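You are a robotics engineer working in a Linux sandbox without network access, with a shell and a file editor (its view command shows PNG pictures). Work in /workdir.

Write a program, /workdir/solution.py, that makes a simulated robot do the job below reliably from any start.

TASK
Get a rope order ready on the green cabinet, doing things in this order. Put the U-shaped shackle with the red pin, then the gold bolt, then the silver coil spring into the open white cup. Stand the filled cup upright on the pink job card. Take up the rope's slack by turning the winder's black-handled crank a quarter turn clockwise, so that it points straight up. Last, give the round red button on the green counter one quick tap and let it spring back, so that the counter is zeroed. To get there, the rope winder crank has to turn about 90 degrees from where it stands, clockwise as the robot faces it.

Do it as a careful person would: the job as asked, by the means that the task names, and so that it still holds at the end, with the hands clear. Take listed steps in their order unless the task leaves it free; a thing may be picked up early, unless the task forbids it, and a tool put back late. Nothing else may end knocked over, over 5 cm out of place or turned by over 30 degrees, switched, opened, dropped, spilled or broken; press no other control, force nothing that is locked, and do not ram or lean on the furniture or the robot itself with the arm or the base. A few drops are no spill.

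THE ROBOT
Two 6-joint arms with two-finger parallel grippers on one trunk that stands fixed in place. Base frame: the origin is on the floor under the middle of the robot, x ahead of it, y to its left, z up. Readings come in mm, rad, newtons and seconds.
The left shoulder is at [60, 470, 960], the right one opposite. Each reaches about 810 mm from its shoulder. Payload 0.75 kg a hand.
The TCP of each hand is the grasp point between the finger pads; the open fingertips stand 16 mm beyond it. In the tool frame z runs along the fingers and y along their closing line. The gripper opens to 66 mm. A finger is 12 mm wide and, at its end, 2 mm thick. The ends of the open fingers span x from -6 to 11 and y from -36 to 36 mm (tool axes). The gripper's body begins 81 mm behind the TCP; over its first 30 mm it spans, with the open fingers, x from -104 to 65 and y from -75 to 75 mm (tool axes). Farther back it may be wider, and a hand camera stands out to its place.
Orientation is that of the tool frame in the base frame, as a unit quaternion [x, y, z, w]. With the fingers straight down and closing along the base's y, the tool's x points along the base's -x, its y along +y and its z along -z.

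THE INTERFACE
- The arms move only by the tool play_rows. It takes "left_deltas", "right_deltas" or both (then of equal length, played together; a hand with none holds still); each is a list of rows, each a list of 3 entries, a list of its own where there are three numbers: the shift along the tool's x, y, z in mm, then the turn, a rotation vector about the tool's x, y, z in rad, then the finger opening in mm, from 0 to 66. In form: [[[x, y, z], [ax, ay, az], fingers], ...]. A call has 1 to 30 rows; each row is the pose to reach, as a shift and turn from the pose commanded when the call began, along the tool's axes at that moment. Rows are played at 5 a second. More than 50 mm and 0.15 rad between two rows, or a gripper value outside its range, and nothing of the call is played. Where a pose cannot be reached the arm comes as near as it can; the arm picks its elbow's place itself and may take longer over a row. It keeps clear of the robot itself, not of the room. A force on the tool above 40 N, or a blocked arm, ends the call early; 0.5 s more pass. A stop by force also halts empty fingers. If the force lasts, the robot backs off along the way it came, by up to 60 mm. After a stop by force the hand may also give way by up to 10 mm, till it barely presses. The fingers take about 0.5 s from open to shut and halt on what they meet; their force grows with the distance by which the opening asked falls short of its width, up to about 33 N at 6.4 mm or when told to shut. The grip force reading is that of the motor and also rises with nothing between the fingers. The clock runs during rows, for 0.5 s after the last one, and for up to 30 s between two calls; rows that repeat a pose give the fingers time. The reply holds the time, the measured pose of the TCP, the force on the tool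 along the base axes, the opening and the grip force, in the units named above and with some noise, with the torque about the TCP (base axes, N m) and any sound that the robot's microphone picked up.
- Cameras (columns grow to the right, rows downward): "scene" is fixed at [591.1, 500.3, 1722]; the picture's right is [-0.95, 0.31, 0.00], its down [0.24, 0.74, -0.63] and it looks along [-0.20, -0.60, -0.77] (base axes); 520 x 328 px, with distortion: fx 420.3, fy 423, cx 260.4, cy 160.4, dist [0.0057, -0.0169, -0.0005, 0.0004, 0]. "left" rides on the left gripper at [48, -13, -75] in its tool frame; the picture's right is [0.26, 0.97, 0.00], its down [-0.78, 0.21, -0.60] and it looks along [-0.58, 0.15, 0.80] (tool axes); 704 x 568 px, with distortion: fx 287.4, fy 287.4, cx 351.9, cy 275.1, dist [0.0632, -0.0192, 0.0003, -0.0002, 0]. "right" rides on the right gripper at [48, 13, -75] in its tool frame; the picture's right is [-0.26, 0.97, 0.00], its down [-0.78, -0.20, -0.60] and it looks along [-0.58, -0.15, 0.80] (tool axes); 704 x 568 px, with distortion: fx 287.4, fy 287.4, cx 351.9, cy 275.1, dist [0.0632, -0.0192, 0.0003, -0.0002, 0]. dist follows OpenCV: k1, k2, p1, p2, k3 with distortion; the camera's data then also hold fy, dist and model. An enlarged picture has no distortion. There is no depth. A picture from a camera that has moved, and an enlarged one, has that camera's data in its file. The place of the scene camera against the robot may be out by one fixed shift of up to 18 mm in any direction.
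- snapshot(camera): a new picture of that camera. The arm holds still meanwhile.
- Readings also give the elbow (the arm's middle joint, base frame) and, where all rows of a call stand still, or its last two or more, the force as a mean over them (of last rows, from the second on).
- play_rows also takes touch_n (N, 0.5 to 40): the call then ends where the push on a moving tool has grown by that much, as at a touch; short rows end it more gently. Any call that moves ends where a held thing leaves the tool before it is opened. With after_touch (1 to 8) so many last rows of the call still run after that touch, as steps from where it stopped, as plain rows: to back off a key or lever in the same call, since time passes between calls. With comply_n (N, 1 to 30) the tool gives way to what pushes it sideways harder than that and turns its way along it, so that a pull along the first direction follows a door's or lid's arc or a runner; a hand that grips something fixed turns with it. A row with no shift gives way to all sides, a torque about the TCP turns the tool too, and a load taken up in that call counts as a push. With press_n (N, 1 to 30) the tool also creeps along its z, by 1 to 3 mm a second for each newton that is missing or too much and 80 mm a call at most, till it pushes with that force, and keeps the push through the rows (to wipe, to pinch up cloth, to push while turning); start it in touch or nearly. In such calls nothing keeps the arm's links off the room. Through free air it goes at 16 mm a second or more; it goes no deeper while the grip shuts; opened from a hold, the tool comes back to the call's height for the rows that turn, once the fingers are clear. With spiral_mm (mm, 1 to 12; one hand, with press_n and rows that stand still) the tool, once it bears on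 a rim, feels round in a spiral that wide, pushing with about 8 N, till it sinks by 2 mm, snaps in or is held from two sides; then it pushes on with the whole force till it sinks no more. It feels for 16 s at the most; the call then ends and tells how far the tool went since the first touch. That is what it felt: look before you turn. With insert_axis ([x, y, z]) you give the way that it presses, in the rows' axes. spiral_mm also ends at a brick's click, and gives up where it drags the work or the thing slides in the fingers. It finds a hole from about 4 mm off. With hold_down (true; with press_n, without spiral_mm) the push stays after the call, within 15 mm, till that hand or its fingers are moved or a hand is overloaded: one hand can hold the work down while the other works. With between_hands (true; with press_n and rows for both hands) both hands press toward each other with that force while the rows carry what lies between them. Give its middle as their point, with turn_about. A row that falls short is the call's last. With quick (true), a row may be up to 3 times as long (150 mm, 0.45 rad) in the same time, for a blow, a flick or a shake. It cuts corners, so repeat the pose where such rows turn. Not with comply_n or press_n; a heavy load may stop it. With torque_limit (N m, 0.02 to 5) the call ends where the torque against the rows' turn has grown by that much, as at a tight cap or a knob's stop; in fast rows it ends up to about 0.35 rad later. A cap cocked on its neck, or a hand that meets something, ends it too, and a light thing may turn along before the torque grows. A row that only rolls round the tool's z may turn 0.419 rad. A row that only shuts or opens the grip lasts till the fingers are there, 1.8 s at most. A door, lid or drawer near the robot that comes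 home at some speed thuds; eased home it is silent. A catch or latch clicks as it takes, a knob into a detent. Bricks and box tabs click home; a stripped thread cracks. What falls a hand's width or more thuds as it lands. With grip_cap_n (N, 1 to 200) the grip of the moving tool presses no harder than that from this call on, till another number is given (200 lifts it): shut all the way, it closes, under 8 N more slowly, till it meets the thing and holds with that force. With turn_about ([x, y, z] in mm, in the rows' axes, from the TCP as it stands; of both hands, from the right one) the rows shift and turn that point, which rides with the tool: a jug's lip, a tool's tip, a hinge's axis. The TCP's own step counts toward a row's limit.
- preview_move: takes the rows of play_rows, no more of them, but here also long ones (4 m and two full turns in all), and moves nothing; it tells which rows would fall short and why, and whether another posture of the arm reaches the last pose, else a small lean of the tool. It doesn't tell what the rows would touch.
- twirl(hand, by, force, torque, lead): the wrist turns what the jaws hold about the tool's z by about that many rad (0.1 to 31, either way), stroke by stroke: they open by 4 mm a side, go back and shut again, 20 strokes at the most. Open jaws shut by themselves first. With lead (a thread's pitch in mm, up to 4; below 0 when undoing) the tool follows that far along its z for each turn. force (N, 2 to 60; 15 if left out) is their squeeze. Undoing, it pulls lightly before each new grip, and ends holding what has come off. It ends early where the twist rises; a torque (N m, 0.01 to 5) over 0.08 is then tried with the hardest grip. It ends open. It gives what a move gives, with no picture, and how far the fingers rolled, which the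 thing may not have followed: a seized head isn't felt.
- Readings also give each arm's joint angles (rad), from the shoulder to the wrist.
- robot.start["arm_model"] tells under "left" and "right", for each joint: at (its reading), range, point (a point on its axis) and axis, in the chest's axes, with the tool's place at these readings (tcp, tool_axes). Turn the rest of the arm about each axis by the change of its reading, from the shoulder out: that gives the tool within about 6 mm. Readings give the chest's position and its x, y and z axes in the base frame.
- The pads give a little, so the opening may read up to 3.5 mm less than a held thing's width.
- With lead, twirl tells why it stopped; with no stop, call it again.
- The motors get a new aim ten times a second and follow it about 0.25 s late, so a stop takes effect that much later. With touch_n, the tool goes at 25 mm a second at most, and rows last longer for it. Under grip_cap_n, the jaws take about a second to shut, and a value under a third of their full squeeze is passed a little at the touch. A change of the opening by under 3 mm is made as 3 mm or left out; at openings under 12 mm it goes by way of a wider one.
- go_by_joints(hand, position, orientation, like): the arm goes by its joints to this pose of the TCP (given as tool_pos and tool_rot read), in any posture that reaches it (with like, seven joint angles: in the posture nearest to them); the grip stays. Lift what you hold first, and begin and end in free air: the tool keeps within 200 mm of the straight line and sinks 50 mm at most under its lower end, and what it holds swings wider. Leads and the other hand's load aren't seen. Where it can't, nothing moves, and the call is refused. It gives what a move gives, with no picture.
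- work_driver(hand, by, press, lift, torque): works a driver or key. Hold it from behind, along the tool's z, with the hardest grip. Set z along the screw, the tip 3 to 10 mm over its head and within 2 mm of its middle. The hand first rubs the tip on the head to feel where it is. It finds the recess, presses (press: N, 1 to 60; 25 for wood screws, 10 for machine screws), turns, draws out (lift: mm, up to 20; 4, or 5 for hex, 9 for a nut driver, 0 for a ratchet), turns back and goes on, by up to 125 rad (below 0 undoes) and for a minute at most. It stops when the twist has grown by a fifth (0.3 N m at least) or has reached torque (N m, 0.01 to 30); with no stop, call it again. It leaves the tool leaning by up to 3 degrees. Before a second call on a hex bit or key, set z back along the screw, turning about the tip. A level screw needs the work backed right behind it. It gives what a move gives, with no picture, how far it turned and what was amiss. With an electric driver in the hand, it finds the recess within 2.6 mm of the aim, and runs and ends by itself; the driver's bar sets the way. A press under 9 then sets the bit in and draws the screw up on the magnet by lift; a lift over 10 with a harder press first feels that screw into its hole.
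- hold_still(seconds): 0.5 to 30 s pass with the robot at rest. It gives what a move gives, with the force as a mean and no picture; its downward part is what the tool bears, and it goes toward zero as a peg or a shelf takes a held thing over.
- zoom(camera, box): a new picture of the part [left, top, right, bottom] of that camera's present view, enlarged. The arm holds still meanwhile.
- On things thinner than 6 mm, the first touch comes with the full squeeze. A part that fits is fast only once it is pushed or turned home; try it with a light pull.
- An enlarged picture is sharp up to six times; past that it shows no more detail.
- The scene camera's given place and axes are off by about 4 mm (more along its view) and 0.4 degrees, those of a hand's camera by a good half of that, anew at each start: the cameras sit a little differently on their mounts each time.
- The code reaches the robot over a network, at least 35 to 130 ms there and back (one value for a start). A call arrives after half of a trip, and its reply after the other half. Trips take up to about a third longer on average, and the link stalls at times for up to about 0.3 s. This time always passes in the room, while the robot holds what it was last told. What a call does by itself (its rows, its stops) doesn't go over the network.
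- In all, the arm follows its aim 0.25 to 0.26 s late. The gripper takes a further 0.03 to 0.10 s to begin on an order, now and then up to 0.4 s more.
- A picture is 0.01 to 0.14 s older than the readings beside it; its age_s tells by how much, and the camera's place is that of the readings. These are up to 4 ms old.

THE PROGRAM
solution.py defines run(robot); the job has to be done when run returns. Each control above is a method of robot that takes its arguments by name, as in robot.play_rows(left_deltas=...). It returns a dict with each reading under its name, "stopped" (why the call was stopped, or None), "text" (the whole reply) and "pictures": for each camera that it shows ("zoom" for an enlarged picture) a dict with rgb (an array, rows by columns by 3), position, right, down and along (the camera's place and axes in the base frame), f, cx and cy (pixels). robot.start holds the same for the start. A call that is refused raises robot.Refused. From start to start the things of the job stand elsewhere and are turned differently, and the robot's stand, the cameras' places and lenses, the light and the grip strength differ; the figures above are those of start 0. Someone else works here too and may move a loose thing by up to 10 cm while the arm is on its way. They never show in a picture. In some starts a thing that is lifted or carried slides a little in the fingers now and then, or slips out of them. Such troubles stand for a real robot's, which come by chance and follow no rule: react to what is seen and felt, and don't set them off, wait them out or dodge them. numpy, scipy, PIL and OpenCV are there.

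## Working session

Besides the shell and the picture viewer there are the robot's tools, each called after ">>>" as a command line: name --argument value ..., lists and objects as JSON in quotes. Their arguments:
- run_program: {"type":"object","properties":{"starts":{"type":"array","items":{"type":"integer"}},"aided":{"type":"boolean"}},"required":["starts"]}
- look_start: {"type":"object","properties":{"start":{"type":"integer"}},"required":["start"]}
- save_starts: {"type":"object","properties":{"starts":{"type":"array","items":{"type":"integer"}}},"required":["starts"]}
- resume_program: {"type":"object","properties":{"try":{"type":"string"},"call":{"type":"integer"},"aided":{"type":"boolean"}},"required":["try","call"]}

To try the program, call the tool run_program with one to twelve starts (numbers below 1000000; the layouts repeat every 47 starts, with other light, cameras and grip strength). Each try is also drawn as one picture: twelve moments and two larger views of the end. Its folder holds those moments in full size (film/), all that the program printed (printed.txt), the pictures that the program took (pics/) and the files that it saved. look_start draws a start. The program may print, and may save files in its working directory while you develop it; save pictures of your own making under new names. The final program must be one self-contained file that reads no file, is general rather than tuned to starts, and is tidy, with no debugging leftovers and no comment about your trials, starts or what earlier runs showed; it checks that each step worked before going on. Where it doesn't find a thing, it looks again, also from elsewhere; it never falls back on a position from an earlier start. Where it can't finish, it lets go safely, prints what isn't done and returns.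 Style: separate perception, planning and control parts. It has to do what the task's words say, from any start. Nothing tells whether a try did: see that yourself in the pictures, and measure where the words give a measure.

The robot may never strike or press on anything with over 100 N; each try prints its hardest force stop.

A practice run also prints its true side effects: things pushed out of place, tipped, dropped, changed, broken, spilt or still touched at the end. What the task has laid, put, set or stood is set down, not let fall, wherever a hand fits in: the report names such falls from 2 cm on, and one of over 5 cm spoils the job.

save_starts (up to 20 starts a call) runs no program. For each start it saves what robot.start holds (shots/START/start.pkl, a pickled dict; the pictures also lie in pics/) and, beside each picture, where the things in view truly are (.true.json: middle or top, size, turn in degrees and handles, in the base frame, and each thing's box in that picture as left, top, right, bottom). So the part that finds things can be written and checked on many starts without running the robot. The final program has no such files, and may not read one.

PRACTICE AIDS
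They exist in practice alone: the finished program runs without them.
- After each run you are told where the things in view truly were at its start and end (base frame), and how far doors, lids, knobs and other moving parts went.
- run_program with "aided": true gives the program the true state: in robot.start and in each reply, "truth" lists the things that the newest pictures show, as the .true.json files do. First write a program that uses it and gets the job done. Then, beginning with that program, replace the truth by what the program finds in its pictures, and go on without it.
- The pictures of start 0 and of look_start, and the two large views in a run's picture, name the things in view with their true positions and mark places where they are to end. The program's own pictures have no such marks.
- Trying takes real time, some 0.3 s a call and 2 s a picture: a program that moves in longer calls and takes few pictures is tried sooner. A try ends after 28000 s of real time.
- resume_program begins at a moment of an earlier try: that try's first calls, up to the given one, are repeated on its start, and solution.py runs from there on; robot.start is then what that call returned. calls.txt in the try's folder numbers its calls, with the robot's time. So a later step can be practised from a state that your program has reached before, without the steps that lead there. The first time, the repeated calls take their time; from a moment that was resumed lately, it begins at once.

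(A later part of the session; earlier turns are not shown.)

```bash
cd /workdir; cat src/00_head.py src/10_model.py src/25_things.py
```

```text
"""Get a rope order ready: fill the cup, stand it on the job card, turn the crank, zero the counter.

Lengths are in mm, angles in rad. Everything is worked out in the station frame: the base frame's
axes, with the origin on the floor under the crank's pivot. Where that lies is found in the pictures.
"""
import itertools
from dataclasses import dataclass

import cv2
import numpy as np
from scipy import ndimage, optimize
from scipy.spatial.transform import Rotation

# ======================================================================================
# Geometry
# ======================================================================================
X, Y, Z = np.eye(3)


def about(axis, angle):
    """Rotation matrices about coordinate axis 0, 1 or 2, for one angle or an array of them."""
    angle = np.asarray(angle, float)
    i, j = (axis + 1) % 3, (axis + 2) % 3
    rot = np.zeros(angle.shape + (3, 3))
    rot[..., axis, axis] = 1
    rot[..., i, i] = rot[..., j, j] = np.cos(angle)
    rot[..., j, i] = np.sin(angle)
    rot[..., i, j] = -np.sin(angle)
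    return rot


def from_rotvec(vector):
    return Rotation.from_rotvec(vector).as_matrix()


def to_rotvec(rot):
    return Rotation.from_matrix(rot).as_rotvec()


def norm(vector):
    return np.linalg.norm(vector, axis=-1)


def unit(vector):
    return vector / np.maximum(norm(vector), 1e-9)[..., None]


def heading(angle):
    """Level unit vectors at these angles from x."""
    return np.stack([np.cos(angle), np.sin(angle), np.zeros_like(angle)], -1)


def at_height(point, z):
    return np.array([point[0], point[1], z], float)


def grid(*axes):
    """All combinations of the given values, one a row."""
    return np.stack(np.meshgrid(*axes, indexing='ij'), -1).reshape(-1, len(axes)).astype(float)


@dataclass
class Pose:
    """Place and axes of the tool, or arrays of them."""
    pos: np.ndarray
    rot: np.ndarray

    def back(self, distance):
        """This pose drawn back along the fingers."""
        return Pose(self.pos - distance * self.rot[..., 2], self.rot)

    def shifted(self, shift):
        return Pose(self.pos + shift, self.rot)

    def turned(self, rot, centre):
        return Pose(centre + (self.pos - centre) @ rot.T, rot @ self.rot)

    def local(self, balls):
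        """Balls (x, y, z, radius) in the tool frame of this pose."""
        return np.c_[(balls[:, :3] - self.pos) @ self.rot, balls[:, 3]]

    def near(self, other, shift, turn):
        return norm(self.pos - other.pos) < shift and norm(to_rotvec(self.rot @ other.rot.T)) < turn

    def __getitem__(self, index):
        return Pose(self.pos[index], self.rot[index])


class Box:
    """A box along the station's axes."""

    def __init__(self, x, y, z):
        self.low, self.high = np.array([x, y, z], float).T

    def distance(self, points):
        out = np.maximum(self.low - points, points - self.high)
        return norm(np.maximum(out, 0)) + np.minimum(out.max(-1), 0)

    def outline(self):
        return grid(*zip(self.low, self.high))


class Rod:
    """A cylinder between two points."""

    def __init__(self, start, end, radius):
        start, end = np.array(start, float), np.array(end, float)
        self.middle, self.axis = (start + end) / 2, unit(end - start)
        self.half, self.radius = norm(end - start) / 2, radius

    def distance(self, points):
        offset = points - self.middle
        along = offset @ self.axis
        across = np.sqrt(np.maximum((offset ** 2).sum(-1) - along ** 2, 0)) - self.radius
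        along = np.abs(along) - self.half
        return np.hypot(np.maximum(across, 0), np.maximum(along, 0)) + np.minimum(np.maximum(across, along), 0)

    def outline(self):
        u = unit(np.cross(self.axis, Z if abs(self.axis[2]) < 0.9 else X))
        angle = np.linspace(0, 2 * np.pi, 20, endpoint=False)[:, None]
        ring = self.middle + self.radius * (np.cos(angle) * u + np.sin(angle) * np.cross(self.axis, u))
        return np.vstack([ring - self.half * self.axis, ring + self.half * self.axis])


# ======================================================================================
# Shapes of the station and of the robot
# ======================================================================================
TOP = 880.0
CABINET = Box((-170, 220), (-440, 320), (0, TOP))
PLATE = Box((-20, 160), (-80, 250), (TOP, 900))
FLANGES = Box((-20, 160), (-100, 270), (TOP, 884))
COUNTER = Box((0, 100), (120, 250), (900, 1010))
BUTTON = np.array([-15.0, 185.0, 935.0])
PIVOT = np.array([0.0, 0.0, 1050.0])
CRANK_RADIUS = 70.0
WINDER = [
    COUNTER,
    Box((135, 160), (-25, 25), (900, 1080)),            # post
    Rod((12, 0, 1050), (128, 0, 1050), 50),             # drum
    Rod((-8, 0, 1050), (12, 0, 1050), 15),              # hub
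    Rod((58, 190, 1180), (162, 190, 1180), 102),        # reel
    Rod((60, 0, 1003), (60, 130, 1003), 8),             # rope
]
SURROUNDINGS = [
    Box((230, 600), (-2000, 2000), (0, 2500)),          # wall
    Box((-220, 230), (-1500, -480), (0, 905)),          # cabinet on the right
    Box((-120, 230), (-1500, -555), (0, 965)),          # bins on it
    Box((55, 230), (-1500, -510), (1185, 1700)),        # organiser on the wall
    Box((-195, -145), (515, 565), (0, 2000)),           # shelf on the left: post, lower and upper boards
    Box((-195, 230), (530, 1500), (0, 1005)),
    Box((-195, 230), (530, 1500), (1365, 2000)),
]

# Cross-sections of a finger along the tool's z: z, x from, x to, inner and outer y beyond the opening.
FINGER = np.array([[16, -2, 10, 0, 2], [-20, -15, 17, 3, 17], [-40, -21, 20, 5, 24],
                   [-48, -23, 28, 6, 25], [-58, -24, 28, 6, 25], [-78, -20, 20, 6, 25]], float)
TIP = np.array([4.0, 0.0, 16.0])
TIP_CORNER = np.array([8.6, 0.5, 16.0])
WIDE_OPEN = 66.0


def finger_corners(section, side, opening):
    z, *xs, inner, outer = section
    return grid(xs, side * (opening / 2 + np.array([inner, outer])), [z])


class Kinematics:
    """One arm in closed form: yaw, shoulder, elbow and a spherical wrist, upright at zero."""
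    JOINTS = [0, 1, 3, 4, 5, 6]

    def __init__(self, model, chest):
        points = np.array(model['point'], float) + chest
        self.shoulder, elbow, wrist = points[[1, 3, 5]]
        self.upper, self.fore = norm(elbow - self.shoulder), norm(wrist - elbow)
        self.hand = norm(np.array(model['tcp']) + chest - wrist)
        side = np.sign(model['axis'][0][2])
        self.signs = np.array([side, 1, 1, side, 1, side])
        self.low, self.high = np.array(model['range'], float)[self.JOINTS].T
        angles = self.angles(model['at'])
        reach = elbow - self.shoulder
        self.bend = np.arctan2(reach @ heading(angles[0]), reach[2]) - angles[1]

    def angles(self, reading):
        return np.array(reading, float)[self.JOINTS] * self.signs

    def links(self, q):
        """Elbow, wrist, TCP and the tool's axes for joint angles (..., 6)."""
        yaw = about(2, q[..., 0])
        elbow = self.shoulder + self.upper * (yaw @ about(1, q[..., 1] + self.bend))[..., 2]
        forearm = yaw @ about(1, q[..., 1] + q[..., 2])
        wrist = elbow + self.fore * forearm[..., 2]
        rot = forearm @ about(2, q[..., 3]) @ about(1, q[..., 4]) @ about(2, q[..., 5])
        return elbow, wrist, wrist + self.hand * rot[..., 2], rot

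    def forward(self, q):
        return self.links(q)[2:]

    def inverse(self, pos, rot):
        """Joint angles with the elbow up and the wrist bent down; out of reach, the arm is straight."""
        wrist = pos - self.hand * rot[..., 2] - self.shoulder
        out, span = np.hypot(wrist[..., 0], wrist[..., 1]), norm(wrist)
        cosine = (span ** 2 - self.upper ** 2 - self.fore ** 2) / (2 * self.upper * self.fore)
        fold = np.arccos(np.clip(cosine, -1, 1))
        lean = np.arctan2(out, wrist[..., 2]) - np.arctan2(self.fore * np.sin(fold),
                                                          self.upper + self.fore * np.cos(fold))
        yaw = np.arctan2(wrist[..., 1], wrist[..., 0])
        rest = np.swapaxes(about(2, yaw) @ about(1, lean + fold), -1, -2) @ rot
        return np.stack(np.broadcast_arrays(
            yaw, lean - self.bend, fold + self.bend, np.arctan2(rest[..., 1, 2], rest[..., 0, 2]),
            np.arccos(np.clip(rest[..., 2, 2], -1, 1)), np.arctan2(rest[..., 2, 1], -rest[..., 2, 0])), -1)



# ======================================================================================
# Perception: the loose things
# ======================================================================================
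def cone(height, foot, top):
    return np.vstack([Rod((0, 0, 0), Z * 0.01, foot).outline(), Rod(Z * height, Z * (height - 0.01), top).outline()])


@dataclass(eq=False, repr=False)
class Kind:
    """A kind of thing. Its own frame has x along it and the origin on the surface under its middle."""
    name: str
    colour: str
    outline: np.ndarray         # corners of the convex part that has this colour
    rods: tuple = ()            # its whole body: start, end, radius
    round: bool = False
    telling: float = 1.0        # the less this is, the smaller the part of it that tells it from all else


SHACKLE = Kind('shackle', 'red', Rod((-24.5, -26, 6), (-24.5, 26, 6), 5.5).outline(),
               (((-24.5, -26, 6), (-24.5, 26, 6), 6), ((-20, -17, 5), (14, -17, 5), 5),
                ((-20, 17, 5), (14, 17, 5), 5), ((14, -17, 5), (26, -6, 5), 5), ((14, 17, 5), (26, 6, 5), 5)))
BOLT = Kind('bolt', 'gold', Rod((-31, 0, 8), (31, 0, 8), 6).outline(),
            (((-32, 0, 9), (32, 0, 9), 10),))
SPRING = Kind('spring', 'silver', Rod((-26, 0, 10.5), (26, 0, 10.5), 7.5).outline(),
              (((-28, 0, 10), (28, 0, 10), 10),))
CUP = Kind('cup', 'white', cone(60, 50, 55), (((0, 0, 0), (0, 0, 60), 55),), True)
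FILTER = Kind('oil filter', 'white', cone(72, 37, 35), (((0, 0, 0), (0, 0, 76), 39),), True)
CARD = Kind('card', 'pink', grid((-63.5, 63.5), (-38, 38), [1.5]), telling=0.2)
# Errors of a thing's place: well known, to be looked at again, and no longer there.
KNOWN, DOUBTFUL, LOST = 13.0, 25.0, 100.0


@dataclass(eq=False)
class Thing:
    kind: Kind
    pos: np.ndarray
    yaw: float = 0.0
    seen: float = 1.0           # the share of it that was in view
    error: float = 0.0          # how far off its place may be

    def placed(self, points):
        return np.array(points, float) @ about(2, self.yaw).T + self.pos

    def solids(self):
        return [Rod(*self.placed([start, end]), radius) for start, end, radius in self.kind.rods]


def colour_masks(view):
    """For each colour, the pixels that have it and those that plainly do not."""
    red, blue, light = np.moveaxis(view.tint, -1, 0)
    neutral = np.abs(red - 0.03) < 0.12
    masks = {'red': (red > 0.55) & (blue < 0.25) & (blue > -0.3) & (light > -1.9),
             'gold': (red > -0.03) & (red < 0.6) & (blue < -0.22) & (light > -1.2),
             'pink': (red > 0.09) & (red < 0.6) & (red + 2 * blue > 0.62) & (blue > 0.18) & (light > -0.9)}
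    masks['silver'] = neutral & ~masks['pink'] & (cv2.GaussianBlur(blue, (0, 0), 1.2) > 0.05) & (light > -1.3)
    masks = {name: (mask, ~mask) for name, mask in masks.items()}
    masks['gold'] = (masks['gold'][0], (light < 0.12) | (blue > 0.03))
    coloured = ((np.abs(red) > 0.2) | (blue < -0.08)) & (light > -0.45) & ~masks['red'][0]
    coloured |= view.table_green() | masks['pink'][0]
    masks['white'] = (neutral & ~masks['pink'][0] & (blue > 0.07) & (light > -0.6), coloured)
    masks['pink'] = (masks['pink'][0], ~masks['white'][0])
    return masks


class Finder:
    """Finds things in a view by fitting their outlines to the pixels of their colour."""
    # By colour: the least share of the outline that has it, and of the margin that shows the top or the card.
    NEEDED = {'red': (0.7, 0.3), 'gold': (0.7, 0.35), 'silver': (0.68, 0.5), 'pink': (0.86, 0.15), 'white': (0.82, 0.1)}

    def __init__(self, view, hidden):
        self.view, self.masks = view, colour_masks(view)
        self.free = view.valid & ~view.cover([s.outline() for s in WINDER] + hidden, 3)
        self.bare = (view.cover([grid((-175, 220), (-445, 320), (TOP, TOP + 15))], 0)
                     & ~view.cover([PLATE.outline(), FLANGES.outline()], 2))
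        self.ground = view.table_green() | self.masks['pink'][0]

    def evidence(self, kind, others):
        """1 where a pixel has the thing's colour, -1 where it plainly has not, else 0; and the pixels in view."""
        in_view = self.free & ~self.view.cover([s.outline() for other in others for s in other.solids()], 2)
        own, other = self.masks[kind.colour]
        if kind.colour == 'silver':
            in_view &= self.bare
        return np.where(in_view, own * 1.0 - (other & ~own), 0).astype(np.float32), in_view

    def outline(self, thing):
        return cv2.convexHull(self.view.project(thing.placed(thing.kind.outline)).astype(np.float32))[:, 0]

    def silhouette(self, thing, image, margin=0):
        """An image's values inside the thing's outline, or in a margin round it; and the outline's area."""
        hull = self.outline(thing)
        low = np.clip(hull.min(0) - margin - 1, 0, self.view.size).astype(int)
        high = np.clip(hull.max(0) + margin + 2, 0, self.view.size).astype(int)
        window = image[low[1]:high[1], low[0]:high[0]]
        mask = np.zeros(window.shape, np.uint8)
        if mask.size:
            cv2.fillConvexPoly(mask, ((hull - low) * 8).astype(np.int32), 1, cv2.LINE_8, 3)
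            if margin:
                mask = cv2.dilate(mask, np.ones((2 * margin + 1,) * 2, np.uint8)) - mask
        return window[mask > 0], max(cv2.contourArea(hull), 1)

    def seeds(self, kind, evidence):
        """The places on the top that show most of the colour."""
        xs, ys = np.arange(-177, 205, 3.0), np.arange(-447, 316, 3.0)
        cells = grid(xs, ys, [TOP + kind.outline[:, 2].mean()]).reshape(len(xs), len(ys), 3)
        width = np.ptp(kind.outline[:, :2], axis=0).min() / 3
        shown = self.view.sample(evidence > 0, self.view.project(cells))
        score = cv2.GaussianBlur(shown, (0, 0), 0.4 * width) - 0.6 * cv2.GaussianBlur(shown, (0, 0), width)
        peaks = (score == ndimage.maximum_filter(score, int(width) + 9)) & (score > 0.12)
        return cells[peaks][np.argsort(-score[peaks])[:5]]

    def fit(self, kind, seed, yaws, evidence):
        """The thing's best fitting pose near a seed, beginning with the best of these yaws."""
        middle = kind.outline.mean(0) * [1, 1, 0]

        def posed(p):
            return Thing(kind, at_height(p, TOP) - about(2, p[2] / 30) @ middle, p[2] / 30)

        def score(p):
            return self.silhouette(posed(p), evidence)[0].sum()

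        pose = max((np.r_[seed[:2], 30 * yaw] for yaw in yaws), key=score)
        ways = [way for way in grid((-1, 0, 1), (-1, 0, 1), [0] if kind.round else (-1, 0, 1)) if 0 < way @ way < 3]
        best = score(pose)
        for step in (8, 4, 2, 1, 0.5):
            for _ in range(8):
                scores = [score(pose + step * way) for way in ways]
                if max(scores) <= best:
                    break
                pose, best = pose + step * ways[np.argmax(scores)], max(scores)
        return self.turn_shackle(posed(pose)) if kind is SHACKLE else posed(pose)

    def turn_shackle(self, shackle):
        """Choose the side of the pin on which the silver bow lies."""
        other = Thing(SHACKLE, shackle.placed([-49, 0, 0]), shackle.yaw + np.pi)
        bow = np.vstack([np.linspace(start, end, 12) for start, end, _ in SHACKLE.rods[1:]])
        silver = np.where(self.free, (self.masks['silver'][0] & self.bare) * 2 - 1, 0)
        return max((shackle, other), key=lambda t: self.view.sample(silver, self.view.project(t.placed(bow))[None]).sum())

    def support(self, thing, evidence):
        """The share of the outline that shows as an edge of the colour, in the direction where it is least."""
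        hull = self.outline(thing)
        hull = np.vstack([hull, hull[:1]])
        run = np.r_[0, np.cumsum(norm(np.diff(hull, axis=0)))]
        points = np.stack([np.interp(np.linspace(0, run[-1], 81), run, c) for c in hull.T], 1)
        middles, normals = (points[1:] + points[:-1]) / 2, unit(np.diff(points, axis=0)) @ [[0, -1], [1, 0]]
        inner, outer = self.view.sample(evidence, middles + (3 + run[-1] / 150) * np.stack([-normals, normals]))
        normals = normals[(inner > 0) & (outer < 0)]
        return np.linalg.eigvalsh(normals.T @ normals / len(middles))[0]

    def rate(self, thing, evidence, in_view):
        """How well a fitted thing matches, 0 for not at all. Also sets how much of it is seen, and its error."""
        inside, area = self.silhouette(thing, evidence)
        margin = int(np.sqrt(area) / 6) + 3
        around, ground = (self.silhouette(thing, image, margin)[0] for image in (evidence, self.ground))
        hits, ray = (inside > 0).sum(), self.view.pos - thing.pos
        thing.seen = min(self.silhouette(thing, in_view)[0].sum() / area, 1)
        blur = ray @ ray / ray[2] / 150
        thing.error = blur + self.view.doubt + 4 * (1 - thing.seen) + 0.2 / max(self.support(thing, evidence), 0.005)
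        if hits < max(50, 0.4 * thing.seen * area) or thing.seen < 0.2 * thing.kind.telling or not 0 < blur < 9:
            return 0
        fill, spill = hits / np.count_nonzero(inside), (around > 0).sum() / max(np.count_nonzero(around), 1)
        enough = np.greater((fill, ground.mean()), self.NEEDED[thing.kind.colour]).all()
        return (fill - 2 * spill) * np.sqrt(thing.seen) * (enough and spill < 0.16 and CABINET.distance(thing.pos) < 5)

    def find(self, kind, others, hint=None):
        """The best match for a kind of thing, or None. `others` are the known things, `hint` is its last pose."""
        evidence, in_view = self.evidence(kind, others)
        yaws = [0] if kind.round else np.arange(0, np.pi, 0.3)
        things = [self.fit(kind, seed, yaws, evidence) for seed in self.seeds(kind, evidence)]
        if hint and things:
            things.append(self.fit(kind, hint.placed(kind.outline.mean(0)), [hint.yaw], evidence))
        rates = [self.rate(thing, evidence, in_view) for thing in things]
        return things[np.argmax(rates)] if any(rates) else None

    def rules_out(self, thing, others):
        """Whether the place of a thing is plainly in view, and empty."""
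        inside, area = self.silhouette(thing, self.evidence(thing.kind, others)[0])
        return (inside < 0).sum() > 0.6 * area > 100 and thing.error < 6


def find_in_cup(view, kind, cup):
    """A part as it lies in the cup, found by its colour or, the spring, by its coils; None if it does not show."""
    steps, under = np.arange(-60, 60, 0.5), 3 if kind is SHACKLE else 13
    places = (cup.pos + grid(steps, steps, [under + kind.outline[:, 2].mean()])).reshape(len(steps), len(steps), 3)
    pixels, opening = view.project(places), Rod(cup.pos + 59 * Z, cup.pos + 60 * Z, 48)
    mouth = view.sample(view.valid & view.cover([opening.outline()], 0), pixels) > 0.99
    red, blue, light = np.moveaxis(view.sample(view.tint, pixels), -1, 0)
    if kind is SPRING:
        plain = ndimage.binary_erosion(mouth & (red < 0.3) & (blue > -0.2), iterations=3)
        ripples = ndimage.gaussian_filter(1.0 * (plain & (np.abs(light - cv2.GaussianBlur(light, (0, 0), 3)) > 0.06)), 13)
        blobs = ndimage.label(ripples > 0.65 * ripples.max())[0]
        own = (blobs == blobs.flat[ripples.argmax()]) & (ripples.max() > 0.42)
        print('   in cup', kind.name, '%.2f' % ripples.max(), np.count_nonzero(own) / 4)
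    else:
        own = (red > 0.55) & (blue > -0.3) if kind is SHACKLE else (red > 0) & (red < 0.7) & (blue < -0.45)
        own &= mouth & (light > -1.9)
        print('   in cup', kind.name, np.count_nonzero(own) / 4)
    if np.count_nonzero(own) < 400:
        return None
    middle, along = places[own].mean(0), np.linalg.eigh(np.cov(places[own].T))[1][:, -1]
    if kind is SHACKLE:
        along = np.cross(along, Z) * np.sign(np.cross(along, Z) @ (cup.pos - middle))
    yaw = np.arctan2(along[1], along[0])
    return Thing(kind, middle - about(2, yaw) @ kind.outline.mean(0), yaw)


def counter_zeros(view):
    """How many noughts the counter shows: each encloses a tall hole. It reads zero with two."""
    ys, zs = np.arange(222, 150, -0.5), np.arange(989, 959, -0.5)
    display = view.sample(view.rgb[..., 1], view.project(grid([-2], ys, zs).reshape(len(ys), len(zs), 3)))
    holes = ndimage.find_objects(ndimage.label(display > np.percentile(display, [5, 70]).mean())[0])
    return sum(10 < (up.stop - up.start) / 2 < 18 and (across.stop - across.start) / 2 < 10 for across, up in holes)


def crank_angle(view, expected):
    """The angle, near the expected one, at which the crank's black handle shows; or None."""
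    def contrast(angle):
        handle = [crank_solids(angle)[1].outline()]
        inside, around = view.cover(handle, 0), view.cover(handle, 7)
        if not inside.any() or view.valid[inside].mean() < 0.8:
            return 0
        return light[around & ~inside & view.valid].mean() - light[inside & view.valid].mean()

    light = np.clip(view.tint[..., 2], -1.4, -0.1)
    candidates = expected + np.radians(np.arange(-30, 31))
    contrasts = [contrast(angle) for angle in candidates]
    print('   crank', np.degrees(candidates[np.argmax(contrasts)]), '%.2f' % max(contrasts))
    return candidates[np.argmax(contrasts)] if max(contrasts) > 0.4 else None


def crank_solids(angle):
    """The crank's arm and its handle. The angle is 0 with the handle on the left and grows clockwise."""
    end = PIVOT + CRANK_RADIUS * about(0, angle) @ Y
    return [Rod(PIVOT - 4 * X, end - 4 * X, 9), Rod(end - 80 * X, end - 10 * X, 11)]


class World:
    """What is known of the crank and of the things that lie on the top."""

    def __init__(self):
        self.lying = [CUP, FILTER, SHACKLE, BOLT, CARD, SPRING]
        self.things, self.in_sight = {}, set()
        self.crank = 0.0

    def others(self, *kinds):
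        return [thing for kind, thing in self.things.items() if kind not in kinds and thing.error < LOST]

    def solids(self, *without):
        fixed = [FLANGES, PLATE] + WINDER + SURROUNDINGS + ([] if 'crank' in without else crank_solids(self.crank))
        return fixed + [solid for thing in self.others(*without) for solid in thing.solids()]

    def remove(self, kind):
        """A thing no longer lies on the top."""
        self.lying.remove(kind)
        del self.things[kind]

    def add(self, kind, place):
        """A thing has come to lie about here."""
        self.lying.insert(0 if kind is CUP else len(self.lying), kind)
        self.things[kind] = Thing(kind, at_height(place, TOP), error=DOUBTFUL)

    def update(self, view, hidden):
        """Take in a view; `hidden` holds the corners of what the hand carries."""
        finder = Finder(view, hidden + [solid.outline() for solid in crank_solids(self.crank)])
        self.in_sight = set()
        for kind in self.lying:
            old = self.things.get(kind)
            new = finder.find(kind, self.others(kind), old)
            if old and new and old.error < LOST and norm(new.pos - old.pos) < old.error + new.error + 2:
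                self.things[kind] = new if new.error < 1.5 * old.error + 1 else old
            elif new and new.seen > kind.telling * (0.55 if old else 0.75):
                self.things[kind] = new
            else:
                if old and finder.rules_out(old, self.others(kind)):
                    old.error = LOST
                continue
            self.in_sight.add(kind)
```

```bash
cd /workdir; cat src/30_plan.py src/35_moves.py src/40_control.py
```

```text
# ======================================================================================
# Planning
# ======================================================================================
DOWN = np.diag([-1.0, 1.0, -1.0])
NO_LOAD = np.zeros((0, 4))
# Balls (x, y, z, radius) round the gripper's body in the tool frame, with some room to spare.
BODY = np.array([(0, y, -90, 28) for y in range(-60, 61, 20)]
                + [(-88, 0, -117, 38), (-52, 0, -117, 38), (52, 0, -84, 28), (25, 0, -100, 30)]
                + [(0, 0, z, 44) for z in (-130, -165, -200)], float)


def tool_axes(yaw, pitch=0.0, roll=0.0, spin=0.0):
    """Fingers down, leaning by pitch toward yaw and by roll to its left, and spun about their own axis."""
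    return about(2, yaw) @ about(0, roll) @ about(1, -np.asarray(pitch)) @ about(2, spin) @ DOWN


def finger_points(opening, places=(16, 11, 5, -3, -12, -22, -34, -48, -64), outer_edges=False):
    """Points on the surface of both fingers at these places along the tool's z, as balls of no size."""
    sections = np.stack([np.interp(places, FINGER[::-1, 0], c) for c in FINGER[::-1].T], 1)
    points = []
    for section, side in itertools.product(sections, (1, -1)):
        corners = finger_corners(section, side, opening)
        points += [corners[1::2]] if outer_edges else [corners, (corners[:2] + corners[2:]) / 2]
    return np.pad(np.vstack(points), ((0, 0), (0, 1)))


class Planner:
    """Reach and clearance of one arm among the given solids. A load is a set of balls in the tool frame."""

    def __init__(self, calibration, solids, load=NO_LOAD):
        self.calibration, self.solids, self.load = calibration, solids, load
        kin = calibration.kin
        self.shoulder = calibration.shoulder()
        self.low = np.maximum(kin.low + 0.12, [-1.9, -1.2, 0.5, -2.2, 0.25, -2.9])
        self.high = np.minimum(kin.high - 0.10, [1.9, 1.2, 2.75, 2.2, 2.2, 2.9])

    def joints(self, pos, rot):
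        return self.calibration.joints(pos, rot)

    def bearing(self, point):
        offset = point - self.shoulder
        return np.arctan2(offset[1], offset[0])

    def in_reach(self, q):
        return ((q > self.low) & (q < self.high)).all(-1)

    def strain(self, q):
        """A cost that grows near the ends of the joints, the straight elbow and the straight wrist."""
        near = np.maximum(1 - np.minimum(q - self.low, self.high - q) / [0.3, 0.2, 0.3, 0.9, 0.4, 0.4], 0)
        return (near ** 2).sum(-1) + (np.maximum(1.15 - q[..., 2], 0) / 0.35) ** 2

    def clearance(self, q, opening, on_top=False):
        """Least distance to anything for joint angles (n, 6); on_top lets fingers and load touch the top."""
        elbow, wrist, pos, rot = self.calibration.links(q)
        points = finger_points(opening)
        balls = np.vstack([points, self.load, BODY])
        arm = [wrist + share * (elbow - wrist) for share in np.linspace(0.15, 1, 7)]
        centres = np.concatenate([np.einsum('nij,kj->nki', rot, balls[:, :3]) + pos[:, None], np.stack(arm, 1)], 1)
        radii = np.r_[balls[:, 3], np.full(len(arm), 48.0)]
        gaps = CABINET.distance(centres) - radii
        if on_top:
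            gaps[:, :len(points) + len(self.load)] = np.inf
        for solid in self.solids:
            gaps = np.minimum(gaps, solid.distance(centres) - radii)
        return gaps.min(1)

    def choose(self, stages, cost, opening, wanted, least, on_top=False):
        """Index of the best of n candidates, each with joint angles for some stages (stages, n, 6).

        Clearance under `wanted` costs extra and under `least` rules a candidate out. Gives (None, inf) for none.
        """
        cost = np.where(self.in_reach(stages).all(0), cost + self.strain(stages).max(0), np.inf)
        order = np.argsort(cost)[:np.isfinite(cost).sum()]
        best = (None, np.inf)
        for batch in np.array_split(order, len(order) // 40 + 1):
            if not len(batch) or cost[batch[0]] >= best[1]:
                break
            gap = np.min([self.clearance(q[batch], opening, on_top) for q in stages], 0)
            total = np.where(gap >= least, cost[batch] + 3 * np.maximum(1 - gap / wanted, 0) ** 2, np.inf)
            if total.min() < best[1]:
                best = (batch[total.argmin()], total.min())
        return best

    def sweep(self, *corners):
        """Joint angles in small steps along straight joint-space lines."""
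        path = [corners[0][None]]
        for a, b in zip(corners, corners[1:]):
            steps = int(np.abs((b - a) * [3, 3, 2, 1, 1, 1]).max() / 0.08) + 1
            path.append(np.linspace(a, b, steps + 1)[1:])
        return np.vstack(path)

    def route(self, start, goal, opening):
        """The shortest clear way between two postures, lifting and drawing back as needed, or None."""
        def escapes(q):
            pos, rot = self.calibration.tool(q)
            back = -heading(self.bearing(pos))
            shifts = np.array([up * Z + out * back for up in (0, 30, 70, 130, 200) for out in (0, 60, 130, 220)])
            postures = self.joints(pos + shifts, rot)
            return [q] + list(postures[1:][self.in_reach(postures[1:])])

        def length(corners):
            return norm(np.diff(self.calibration.tool(np.array(corners))[0], axis=0) * [1, 1, 1.5]).sum()

        ends = self.clearance(np.array([start, goal]), opening)
        ways = sorted(([start, a, b, goal] for a in escapes(start) for b in escapes(goal)), key=length)
        for margin in (25, 12, 4):
            for corners in ways[:150]:
                path = self.sweep(*corners)
                pos = self.calibration.tool(path)[0]
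                needed = np.minimum(np.minimum(ends[0] + 0.2 * norm(pos - pos[0]), ends[1] + 0.2 * norm(pos - pos[-1]))
                                    - 3, margin)
                if (self.clearance(path, opening) >= needed).all():
                    return path
        return None

    def look_at(self, target, distance, now, opening, pitch=0.15, side=0.0):
        """A posture that points the fingers at a target from about this far, or None."""
        yaw, lean, spin, far = grid(self.bearing(target) + np.radians(np.arange(-60, 61, 15)),
                                    np.radians(np.arange(-8, 75, 8)), np.radians([-30, 0, 30]),
                                    distance * np.array([0.85, 1, 1.25, 1.6, 2.1])).T
        rot = tool_axes(yaw, lean, spin=spin)
        q = self.joints(target - far[:, None] * rot[..., 2], rot)
        cost = (2 * (lean - pitch) ** 2 + (yaw - self.bearing(target) - side) ** 2 + spin ** 2
                + 2 * np.log(far / distance) ** 2 + 0.02 * ((q - now) ** 2).sum(1))
        index, _ = self.choose(q[None], cost, opening, 40, 22)
        return None if index is None else q[index]

    def rest_near(self, place, opening):
        """A posture with the hand drawn in and hanging as near to a place as it can, or None."""
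        yaw, out, z = grid(np.radians(np.arange(-60, 81, 10)), [200, 240, 280, 330], [1110, 1150]).T
        pos = at_height(self.shoulder, 0) + out[:, None] * heading(yaw) + z[:, None] * Z
        q = self.joints(pos, tool_axes(yaw))
        index, _ = self.choose(q[None], (norm(pos - place) / 150) ** 2, opening, 50, 25)
        return None if index is None else q[index]



@dataclass
class Hold:
    """How a part is held, and how it goes into the cup."""
    place: float                # where along the part the fingers take it,
    height: float               # and how high
    width: float
    opening: float              # of the fingers as they come
    let_go: float               # how much they open to let go
    bed: float                  # how high over the cup's floor it is let go, on the parts before it
    aside: float                # how far beside the cup's middle


HOLDS = {SHACKLE: Hold(4, 5, 46, 66, 4.5, 2, 0), BOLT: Hold(0, 8, 18, 42, 8, 10, 19),
         SPRING: Hold(0, 9, 18, 42, 8, 13, -16)}
CUP_FLOOR, CUP_RIM, CUP_BORE = TOP + 3, TOP + 60, 48.5
FILL_HOVER = 40.0
PINCH_OPENING = 24.0
CARRY = 30 * Z
CRANK_OPENING, CRANK_HOVER = 50.0, 85.0


def balls_of(thing):
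    """Balls that fill a thing."""
    if thing.kind is CUP:
        ring = heading(np.linspace(0, 2 * np.pi, 16, endpoint=False))
        rings = [np.c_[thing.pos + radius * ring + height * Z, np.full(16, 10)] for radius, height in ((42, 10), (46, 52))]
        return np.vstack(rings + [np.r_[thing.pos + 25 * Z, 25]])
    return np.vstack([np.c_[np.linspace(*thing.placed([start, end]), 9)[1:-1], np.full(7, radius)]
                      for start, end, radius in thing.kind.rods])


def angles(*degrees):
    return np.radians(degrees)


def best_of(planner, stages, cost, opening, wanted, least):
    """Index and cost of the best candidate; each stage holds one pose of every candidate."""
    q = np.stack([planner.joints(stage.pos, stage.rot) for stage in stages])
    return planner.choose(q, cost, opening, wanted, least, on_top=True)


def plan_grasp(planner, part, now):
    """A pose and an opening for taking a part off the top, and the part's balls in the hand; or None."""
    hold = HOLDS[part.kind]
    flip, skew, pitch, roll, slide, gap = grid(
        (0, np.pi), angles(0, -12, 12, -24, 24), angles(*range(-50, 51, 10)), angles(0, -10, 10, -20, 20),
        (0, -9, 9), (-1, 4.5)).T
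    rot = tool_axes(part.yaw + flip + skew, pitch, roll)
    pos = part.placed([hold.place, 0, 0]) + slide[:, None] * heading(part.yaw) - rot @ (TIP - hold.height * Z)
    cost = ((pitch / 0.55) ** 2 + (roll / 0.3) ** 2 + (skew / 0.27) ** 2 + (slide / 12) ** 2
            + 0.15 * planner.joints(pos, rot)[:, 5] ** 2 + 0.5 * (1 - rot[:, :, 0] @ now[:, 0]))
    best = (np.inf, None)
    for narrower in (0, 8):
        opening = hold.opening - narrower
        tips = np.vstack([finger_corners(FINGER[0], side, opening) for side in (1, -1)])
        poses = Pose(np.c_[pos[:, :2], TOP + gap - (rot[:, 2] @ tips.T).min(1)], rot)
        # How far the upper fingertip reaches past the part's widest place once the fingers are shut.
        bite = hold.height - gap - ((opening + hold.width) / 2 - hold.height) * np.abs(np.sin(roll))
        total = np.where(bite > 2, cost + narrower / 8 + (np.maximum(8 - bite, 0) / 2.5) ** 2, np.inf)
        index, total = best_of(planner, [poses, poses.back(25), poses.back(60)], total, opening, 8, 2)
        if total < best[0]:
            load = poses[index].local(balls_of(Thing(part.kind, part.pos, part.yaw + skew[index])))
            load[:, 1] -= load[:, 1].mean()
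            best = (total, (poses[index], opening, load))
    return best[1]


def plan_filling(planner, cup, hold, last):
    """Poses with the load just over the rim and as deep in the cup as the fingers fit, or None.

    The load comes to lie alongside the part that went in with the tool's axes `last`, if there is one.
    """
    turn, pitch, roll, ahead = grid(angles(*range(-165, 166, 15)), angles(*range(-25, 26, 5)), angles(0, -7, 7, -14, 14),
                                    (-8, -4, 0, 4, 8, 12, 16)).T
    bearing, opening = planner.bearing(cup.pos), hold.width + hold.let_go
    rot = tool_axes(bearing + turn, pitch, roll)
    middle = rot @ planner.load[:, :3].mean(0)
    pos = cup.pos + ahead[:, None] * heading(bearing) + hold.aside * rot[..., 1] - middle

    balls = np.vstack([finger_points(opening, np.arange(16, -66, -2), outer_edges=True), planner.load, BODY])
    points, radii = np.einsum('nij,kj->nki', rot, balls[:, :3]), balls[:, 3]
    bottom = points[..., 2] - radii
    out = norm((points + pos[:, None] - cup.pos)[..., :2])
    on_wall = (out + radii > CUP_BORE - 5 * (radii > 0)) & (out - radii < 60)
    pos[:, 2] = (np.where(on_wall, CUP_RIM + 2, CUP_FLOOR + hold.bed) - bottom).max(1)
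    drop = pos[:, 2] + middle[:, 2] - planner.load[:, 3].mean() - CUP_FLOOR

    inside = Pose(pos, rot)
    above = inside.shifted((CUP_RIM + 14 - pos[:, 2] - bottom.min(1))[:, None] * Z)
    cost = (pitch / 0.5) ** 2 + (roll / 0.4) ** 2 + (ahead / 25) ** 2 + 0.8 * turn ** 2 + (drop / 10) ** 2
    if last is not None:
        cost += 6 * (1 - rot[..., 1] @ last[:, 1])
    index, _ = best_of(planner, [inside, above, above.back(FILL_HOVER)], np.where(drop < 35, cost, np.inf), opening, 10, 3)
    return None if index is None else (above[index], inside[index])


def plan_pinch(planner, cup, goal):
    """Poses for taking the cup by its wall and for standing it at a goal, and its balls in the hand; or None."""
    place, flip, pitch, swing = grid(angles(*range(0, 360, 10)), (1, -1), angles(-55, *range(-50, 51, 10), 55, 60, -60),
                                     angles(0, -30, 30, -60, 60)).T
    rot = tool_axes(place + flip * np.pi / 2, pitch, flip / 12)
    depth = 24 - 7 * np.abs(pitch)
    middle = cup.pos + (53.5 - depth / 24)[:, None] * heading(place) + (60 - depth / 2)[:, None] * Z
    take = Pose(middle - rot @ TIP + (depth / 2 / np.cos(pitch))[:, None] * rot[..., 2], rot)
    turn = about(2, planner.bearing(goal) - planner.bearing(cup.pos) + swing)
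    stand = Pose(goal + np.einsum('nij,nj->ni', turn, take.pos - cup.pos), turn @ rot)
    spin = planner.joints(take.pos, take.rot)[:, 5]
    stages = [take, take.back(50), take.shifted(CARRY), stand, stand.back(50), stand.shifted(CARRY)]
    cost = (pitch / 0.5) ** 2 + 0.3 * swing ** 2 + 0.2 * spin ** 2
    index, _ = best_of(planner, stages, cost, PINCH_OPENING, 15, 4)
    return None if index is None else (take[index], stand[index], take[index].local(balls_of(cup)))


def room_at(planner, places, radius):
    """How much room a round thing has at places on the top."""
    return np.min([solid.distance(places + height * Z) for solid in planner.solids for height in (3, 10, 60)], 0) - radius


def plan_spare_place(planner, card, now, shoulder):
    """A free place off the card, within easy reach of a shoulder, to which the planner's arm can take a thing."""
    places = grid(np.arange(-95, 160, 8), np.arange(-370, 100, 8), [TOP])
    room, reach = room_at(planner, places, 55), norm((places - shoulder)[:, :2])
    further = norm((places - planner.shoulder)[:, :2]) - max(norm((now - planner.shoulder)[:2]) - 30, 545)
    wants = [(reach - 545) / 30, (200 - reach) / 10, further / 15, (40 - room) / 20]
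    if card:
        wants.append((67 - Box((-63.5, 63.5), (-38, 38), (-1, 1)).distance((places - card.pos) @ about(2, card.yaw))) / 6)
    return places[np.where(room > 6, (np.maximum(wants, 0) ** 2).sum(0) + norm(places - now) / 200, np.inf).argmin()]


def plan_place_on_card(planner, card):
    """The place nearest to the card's middle where the cup has room."""
    places = card.pos + grid(*[np.arange(-18, 19, 3)] * 2, [0])
    return places[(norm(places - card.pos) + 5 * np.maximum(6 - room_at(planner, places, 55), 0)).argmin()]


def plan_crank(planner, start, end):
    """The pose for holding the crank's handle at angle `start` that can follow it to `end`, and its cost."""
    slant, lean, flip = grid(angles(0, -20, 20, -40, 40, 180, 160, 200), angles(*range(15, 91, 15)), (0, np.pi)).T
    rot = about(0, start + slant - np.pi / 2) @ tool_axes(0.0, lean, spin=flip)
    middle = PIVOT + CRANK_RADIUS * about(0, start) @ Y - 50 * X
    hold = Pose(middle - rot @ (TIP - 14 * Z), rot)
    stages = [hold.turned(about(0, share * (end - start)), PIVOT) for share in np.linspace(0, 1, 7)]
    stages += [stages[0].back(CRANK_HOVER), stages[-1].back(CRANK_HOVER)]
    q = np.stack([planner.joints(stage.pos, stage.rot) for stage in stages])
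    swept = np.abs(np.diff(q[:7], axis=0)).sum(0)
    cost = 2 * np.sin(slant) ** 2 + (lean - 0.8) ** 2 + 0.1 * (swept ** 2).sum(1)
    index, cost = planner.choose(q, cost, CRANK_OPENING, 15, 5)
    return (None, cost) if index is None else (hold[index], cost)


def plan_tap(planner):
    """The pose at which the shut fingertips just touch the button, and its cost."""
    yaw, pitch, spin = grid(angles(*range(-45, 46, 15)), angles(*range(35, 81, 9)), angles(0, -45, 45, -90, 90)).T
    rot = tool_axes(yaw, pitch, spin=spin)
    tips = rot @ np.vstack([finger_corners(FINGER[0], side, 0) for side in (1, -1)]).T
    lead = np.exp(tips[:, 0] / 2)
    pos = BUTTON - np.einsum('nik,nk->ni', tips, lead / lead.sum(1, keepdims=True))
    pos[:, 0] = BUTTON[0] - tips[:, 0].max(1)
    poses = Pose(pos, rot)
    cost = 3 * (1 - rot[:, 0, 2]) + 0.3 * spin ** 2
    index, cost = best_of(planner, [poses, poses.shifted(-40 * X)], cost, 0, 14, 6)
    return (None, cost) if index is None else (poses[index], cost)


# ======================================================================================
# Control
# ======================================================================================
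class Trouble(Exception):
    """A step did not go as planned."""


class Arm:
    """One arm. Its joints stick, so commands lead the wanted angles by the lag that the joints show."""

    def __init__(self, robot, side):
        self.robot, self.side = robot, side
        self.kin = Kinematics(robot.start['arm_model'][side], np.array(robot.start['chest position']))
        self.read(robot.start)
        self.calibration = Calibration(self.kin, self.q, View(robot.start['pictures'][side]))
        self.command = self.kin.forward(self.q)
        self.command_known = False
        self.opening = WIDE_OPEN
        self.way = np.ones(6, int)
        self.learnt_lag = np.zeros((2, 6))
        self.load, self.least_width = NO_LOAD, -1.0
        self.way_out = None     # at close quarters: the pose to draw back to, and the opening that frees the fingers
        self.at_rest = True

    def read(self, reply):
        self.reply = reply
        self.q = self.kin.angles(reply[self.side + '_joint angles'])
        self.width = reply[self.side + '_grip_width']

    def pose(self):
        return Pose(*self.calibration.tool(self.q))

    def solids(self):
        elbow, wrist, pos, _ = self.calibration.links(self.q)
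        return [Rod(elbow, wrist, 55), Rod(wrist, pos, 90)]

    def load_corners(self):
        """Corners round each ball of what the hand carries, in the station frame."""
        corners = self.load[:, None, :3] + (self.load[:, None, 3:] + 1.5) * grid(*[(-1, 1)] * 3)
        return list(corners @ self.pose().rot.T + self.pose().pos)

    def lag(self, q, way):
        """Reading minus command for joints that last moved back (way 0) or forward (way 1)."""
        weight = 1.44 * np.sin(q[1] + self.kin.bend) + 2.33 * np.sin(q[1] + q[2])
        usual = np.radians([[0.15, max(weight - 1.2, 0.5), 0.9, 0.2, 0.3, 0.15], [-0.1, -0.05, 0.0, -0.1, -0.25, -0.1]])
        return (usual + self.learnt_lag)[way, range(6)]

    def commands(self, path):
        """Commanded joint angles that make the readings follow a path."""
        turning_point, commands = self.q, []
        for q in path:
            step = q - turning_point
            moves = np.where(self.way == 1, (step > 0) | (step < -0.002), (step < 0) | (step > 0.002))
            self.way = np.where(moves, step > 0, self.way).astype(int)
            turning_point = np.where(moves, q, turning_point)
            commands.append(turning_point - self.lag(q, self.way))
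        return np.array(commands)

    def poses(self, commands, speed):
        """Poses along commanded joint angles, one a row, at this speed in mm/s."""
        corners = np.vstack([self.kin.inverse(*self.command), commands])
        pos, rot = self.kin.forward(corners)
        turns = norm(to_rotvec(rot[1:] @ np.swapaxes(rot[:-1], 1, 2)))
        rows = np.r_[0, np.cumsum(np.maximum(norm(np.diff(pos, axis=0)), 330 * turns) * 5 / speed + 1e-6)]
        marks = np.linspace(0, rows[-1], int(np.ceil(rows[-1])) + 1)[1:]
        return list(zip(*self.kin.forward(np.stack([np.interp(marks, rows, c) for c in corners.T], 1))))

    def play(self, poses):
        """Play commanded poses; returns why the arm stopped early, or None."""
        for first in range(0, len(poses), 30):
            part, (pos, rot) = poses[first:first + 30], self.command
            rows = [[(rot.T @ (p - pos)).tolist(), to_rotvec(rot.T @ r).tolist(), float(self.opening)] for p, r in part]
            self.read(self.robot.play_rows(**{self.side + '_deltas': rows}))
            stopped, self.command = self.reply['stopped'], part[-1]
            if stopped:
                self.command, self.command_known = self.kin.forward(self.q), False
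            if self.width < self.least_width:
                raise Trouble('what was held slipped out of the fingers')
            if stopped:
                return stopped
        return None

    def take_bearings(self):
        """After a stop the commanded pose is only roughly known, so set it afresh. For free air only."""
        if not self.command_known:
            pos, rot = self.kin.forward(self.q - self.lag(self.q, self.way))
            self.read(self.robot.go_by_joints(hand=self.side, position=pos.tolist(),
                                              orientation=Rotation.from_matrix(rot).as_quat().tolist(),
                                              like=self.reply[self.side + '_joint angles']))
            self.command_known = not self.reply['stopped']
            self.command = (pos, rot) if self.command_known else self.kin.forward(self.q)

    def follow(self, path, speed=200, free=True):
        """Move along joint angles. Moves through free air also refine the lag.

        With the elbow nearly straight, friction alone can read as too much force; then the move is taken up again.
        """
        start, stalls = self.q, 0
        while True:
            before, commands = self.pose().pos, self.commands(path)
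            stopped = self.play(self.poses(commands, speed))
            if not stopped:
                break
            stalls += 0.25 if norm(self.pose().pos - before) > 10 else 1
            if stalls > 2 or 'force' not in stopped or self.q[2] > 0.9:
                raise Trouble(stopped)
            path = path[norm(path - self.q).argmin():]
        if free and self.command_known:
            surprise = self.q - commands[-1] - self.lag(self.q, self.way)
            moved = np.abs(self.q - start) > 0.004
            self.learnt_lag[self.way, range(6)] += 0.6 * moved * np.clip(surprise, -0.012, 0.012)

    def slide(self, pose, speed=100, free=True):
        """Move straight to a pose."""
        here = self.pose()
        turn = to_rotvec(pose.rot @ here.rot.T)
        share = np.linspace(0, 1, int(max(norm(pose.pos - here.pos) / 8, norm(turn) / 0.04)) + 2)[1:, None]
        path = self.calibration.joints(here.pos + share * (pose.pos - here.pos), from_rotvec(share * turn) @ here.rot)
        self.follow(path, speed, free)

    def settle(self, pose):
        """Correct the arm, in free air, till it has this pose."""
        for _ in range(2):
            if norm(self.pose().pos - pose.pos) > 2.5:
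                self.slide(pose, 60)

    def reach(self, pose, speed, last=16):
        """Move straight onto a pose, making up on the last stretch for how far the hand has strayed."""
        midway = pose.shifted(last * unit(self.pose().pos - pose.pos))
        self.slide(midway, 1.5 * speed, free=False)
        self.slide(pose.shifted(np.clip(midway.pos - self.pose().pos, -5, 5)), speed, free=False)

    def stroke(self, poses):
        """Go through a few poses without a pause, a fifth of a second for each."""
        path = np.array([self.calibration.joints(pose.pos, pose.rot) for pose in poses])
        return self.play(list(zip(*self.kin.forward(self.commands(path)))))

    def draw_back(self):
        """Leave close quarters."""
        if self.way_out:
            (pose, opening), self.way_out = self.way_out, None
            if not len(self.load) and opening > self.width + 3:
                self.grip(opening, 2)
            self.slide(pose, free=False)

    def carry(self, load=NO_LOAD, least_width=-1.0):
        """Note what the hand carries, and the width under which it is gone; without arguments, nothing."""
        self.load, self.least_width = load, least_width

    def grip(self, opening, rows=1):
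        self.opening = opening
        self.play([self.command] * rows)

    def look(self):
        """A view from the hand's camera, once the arm is at rest."""
        self.play([self.command])
        return self.calibration.level(self.robot.snapshot(camera=self.side)['pictures'][self.side], self.width)
```

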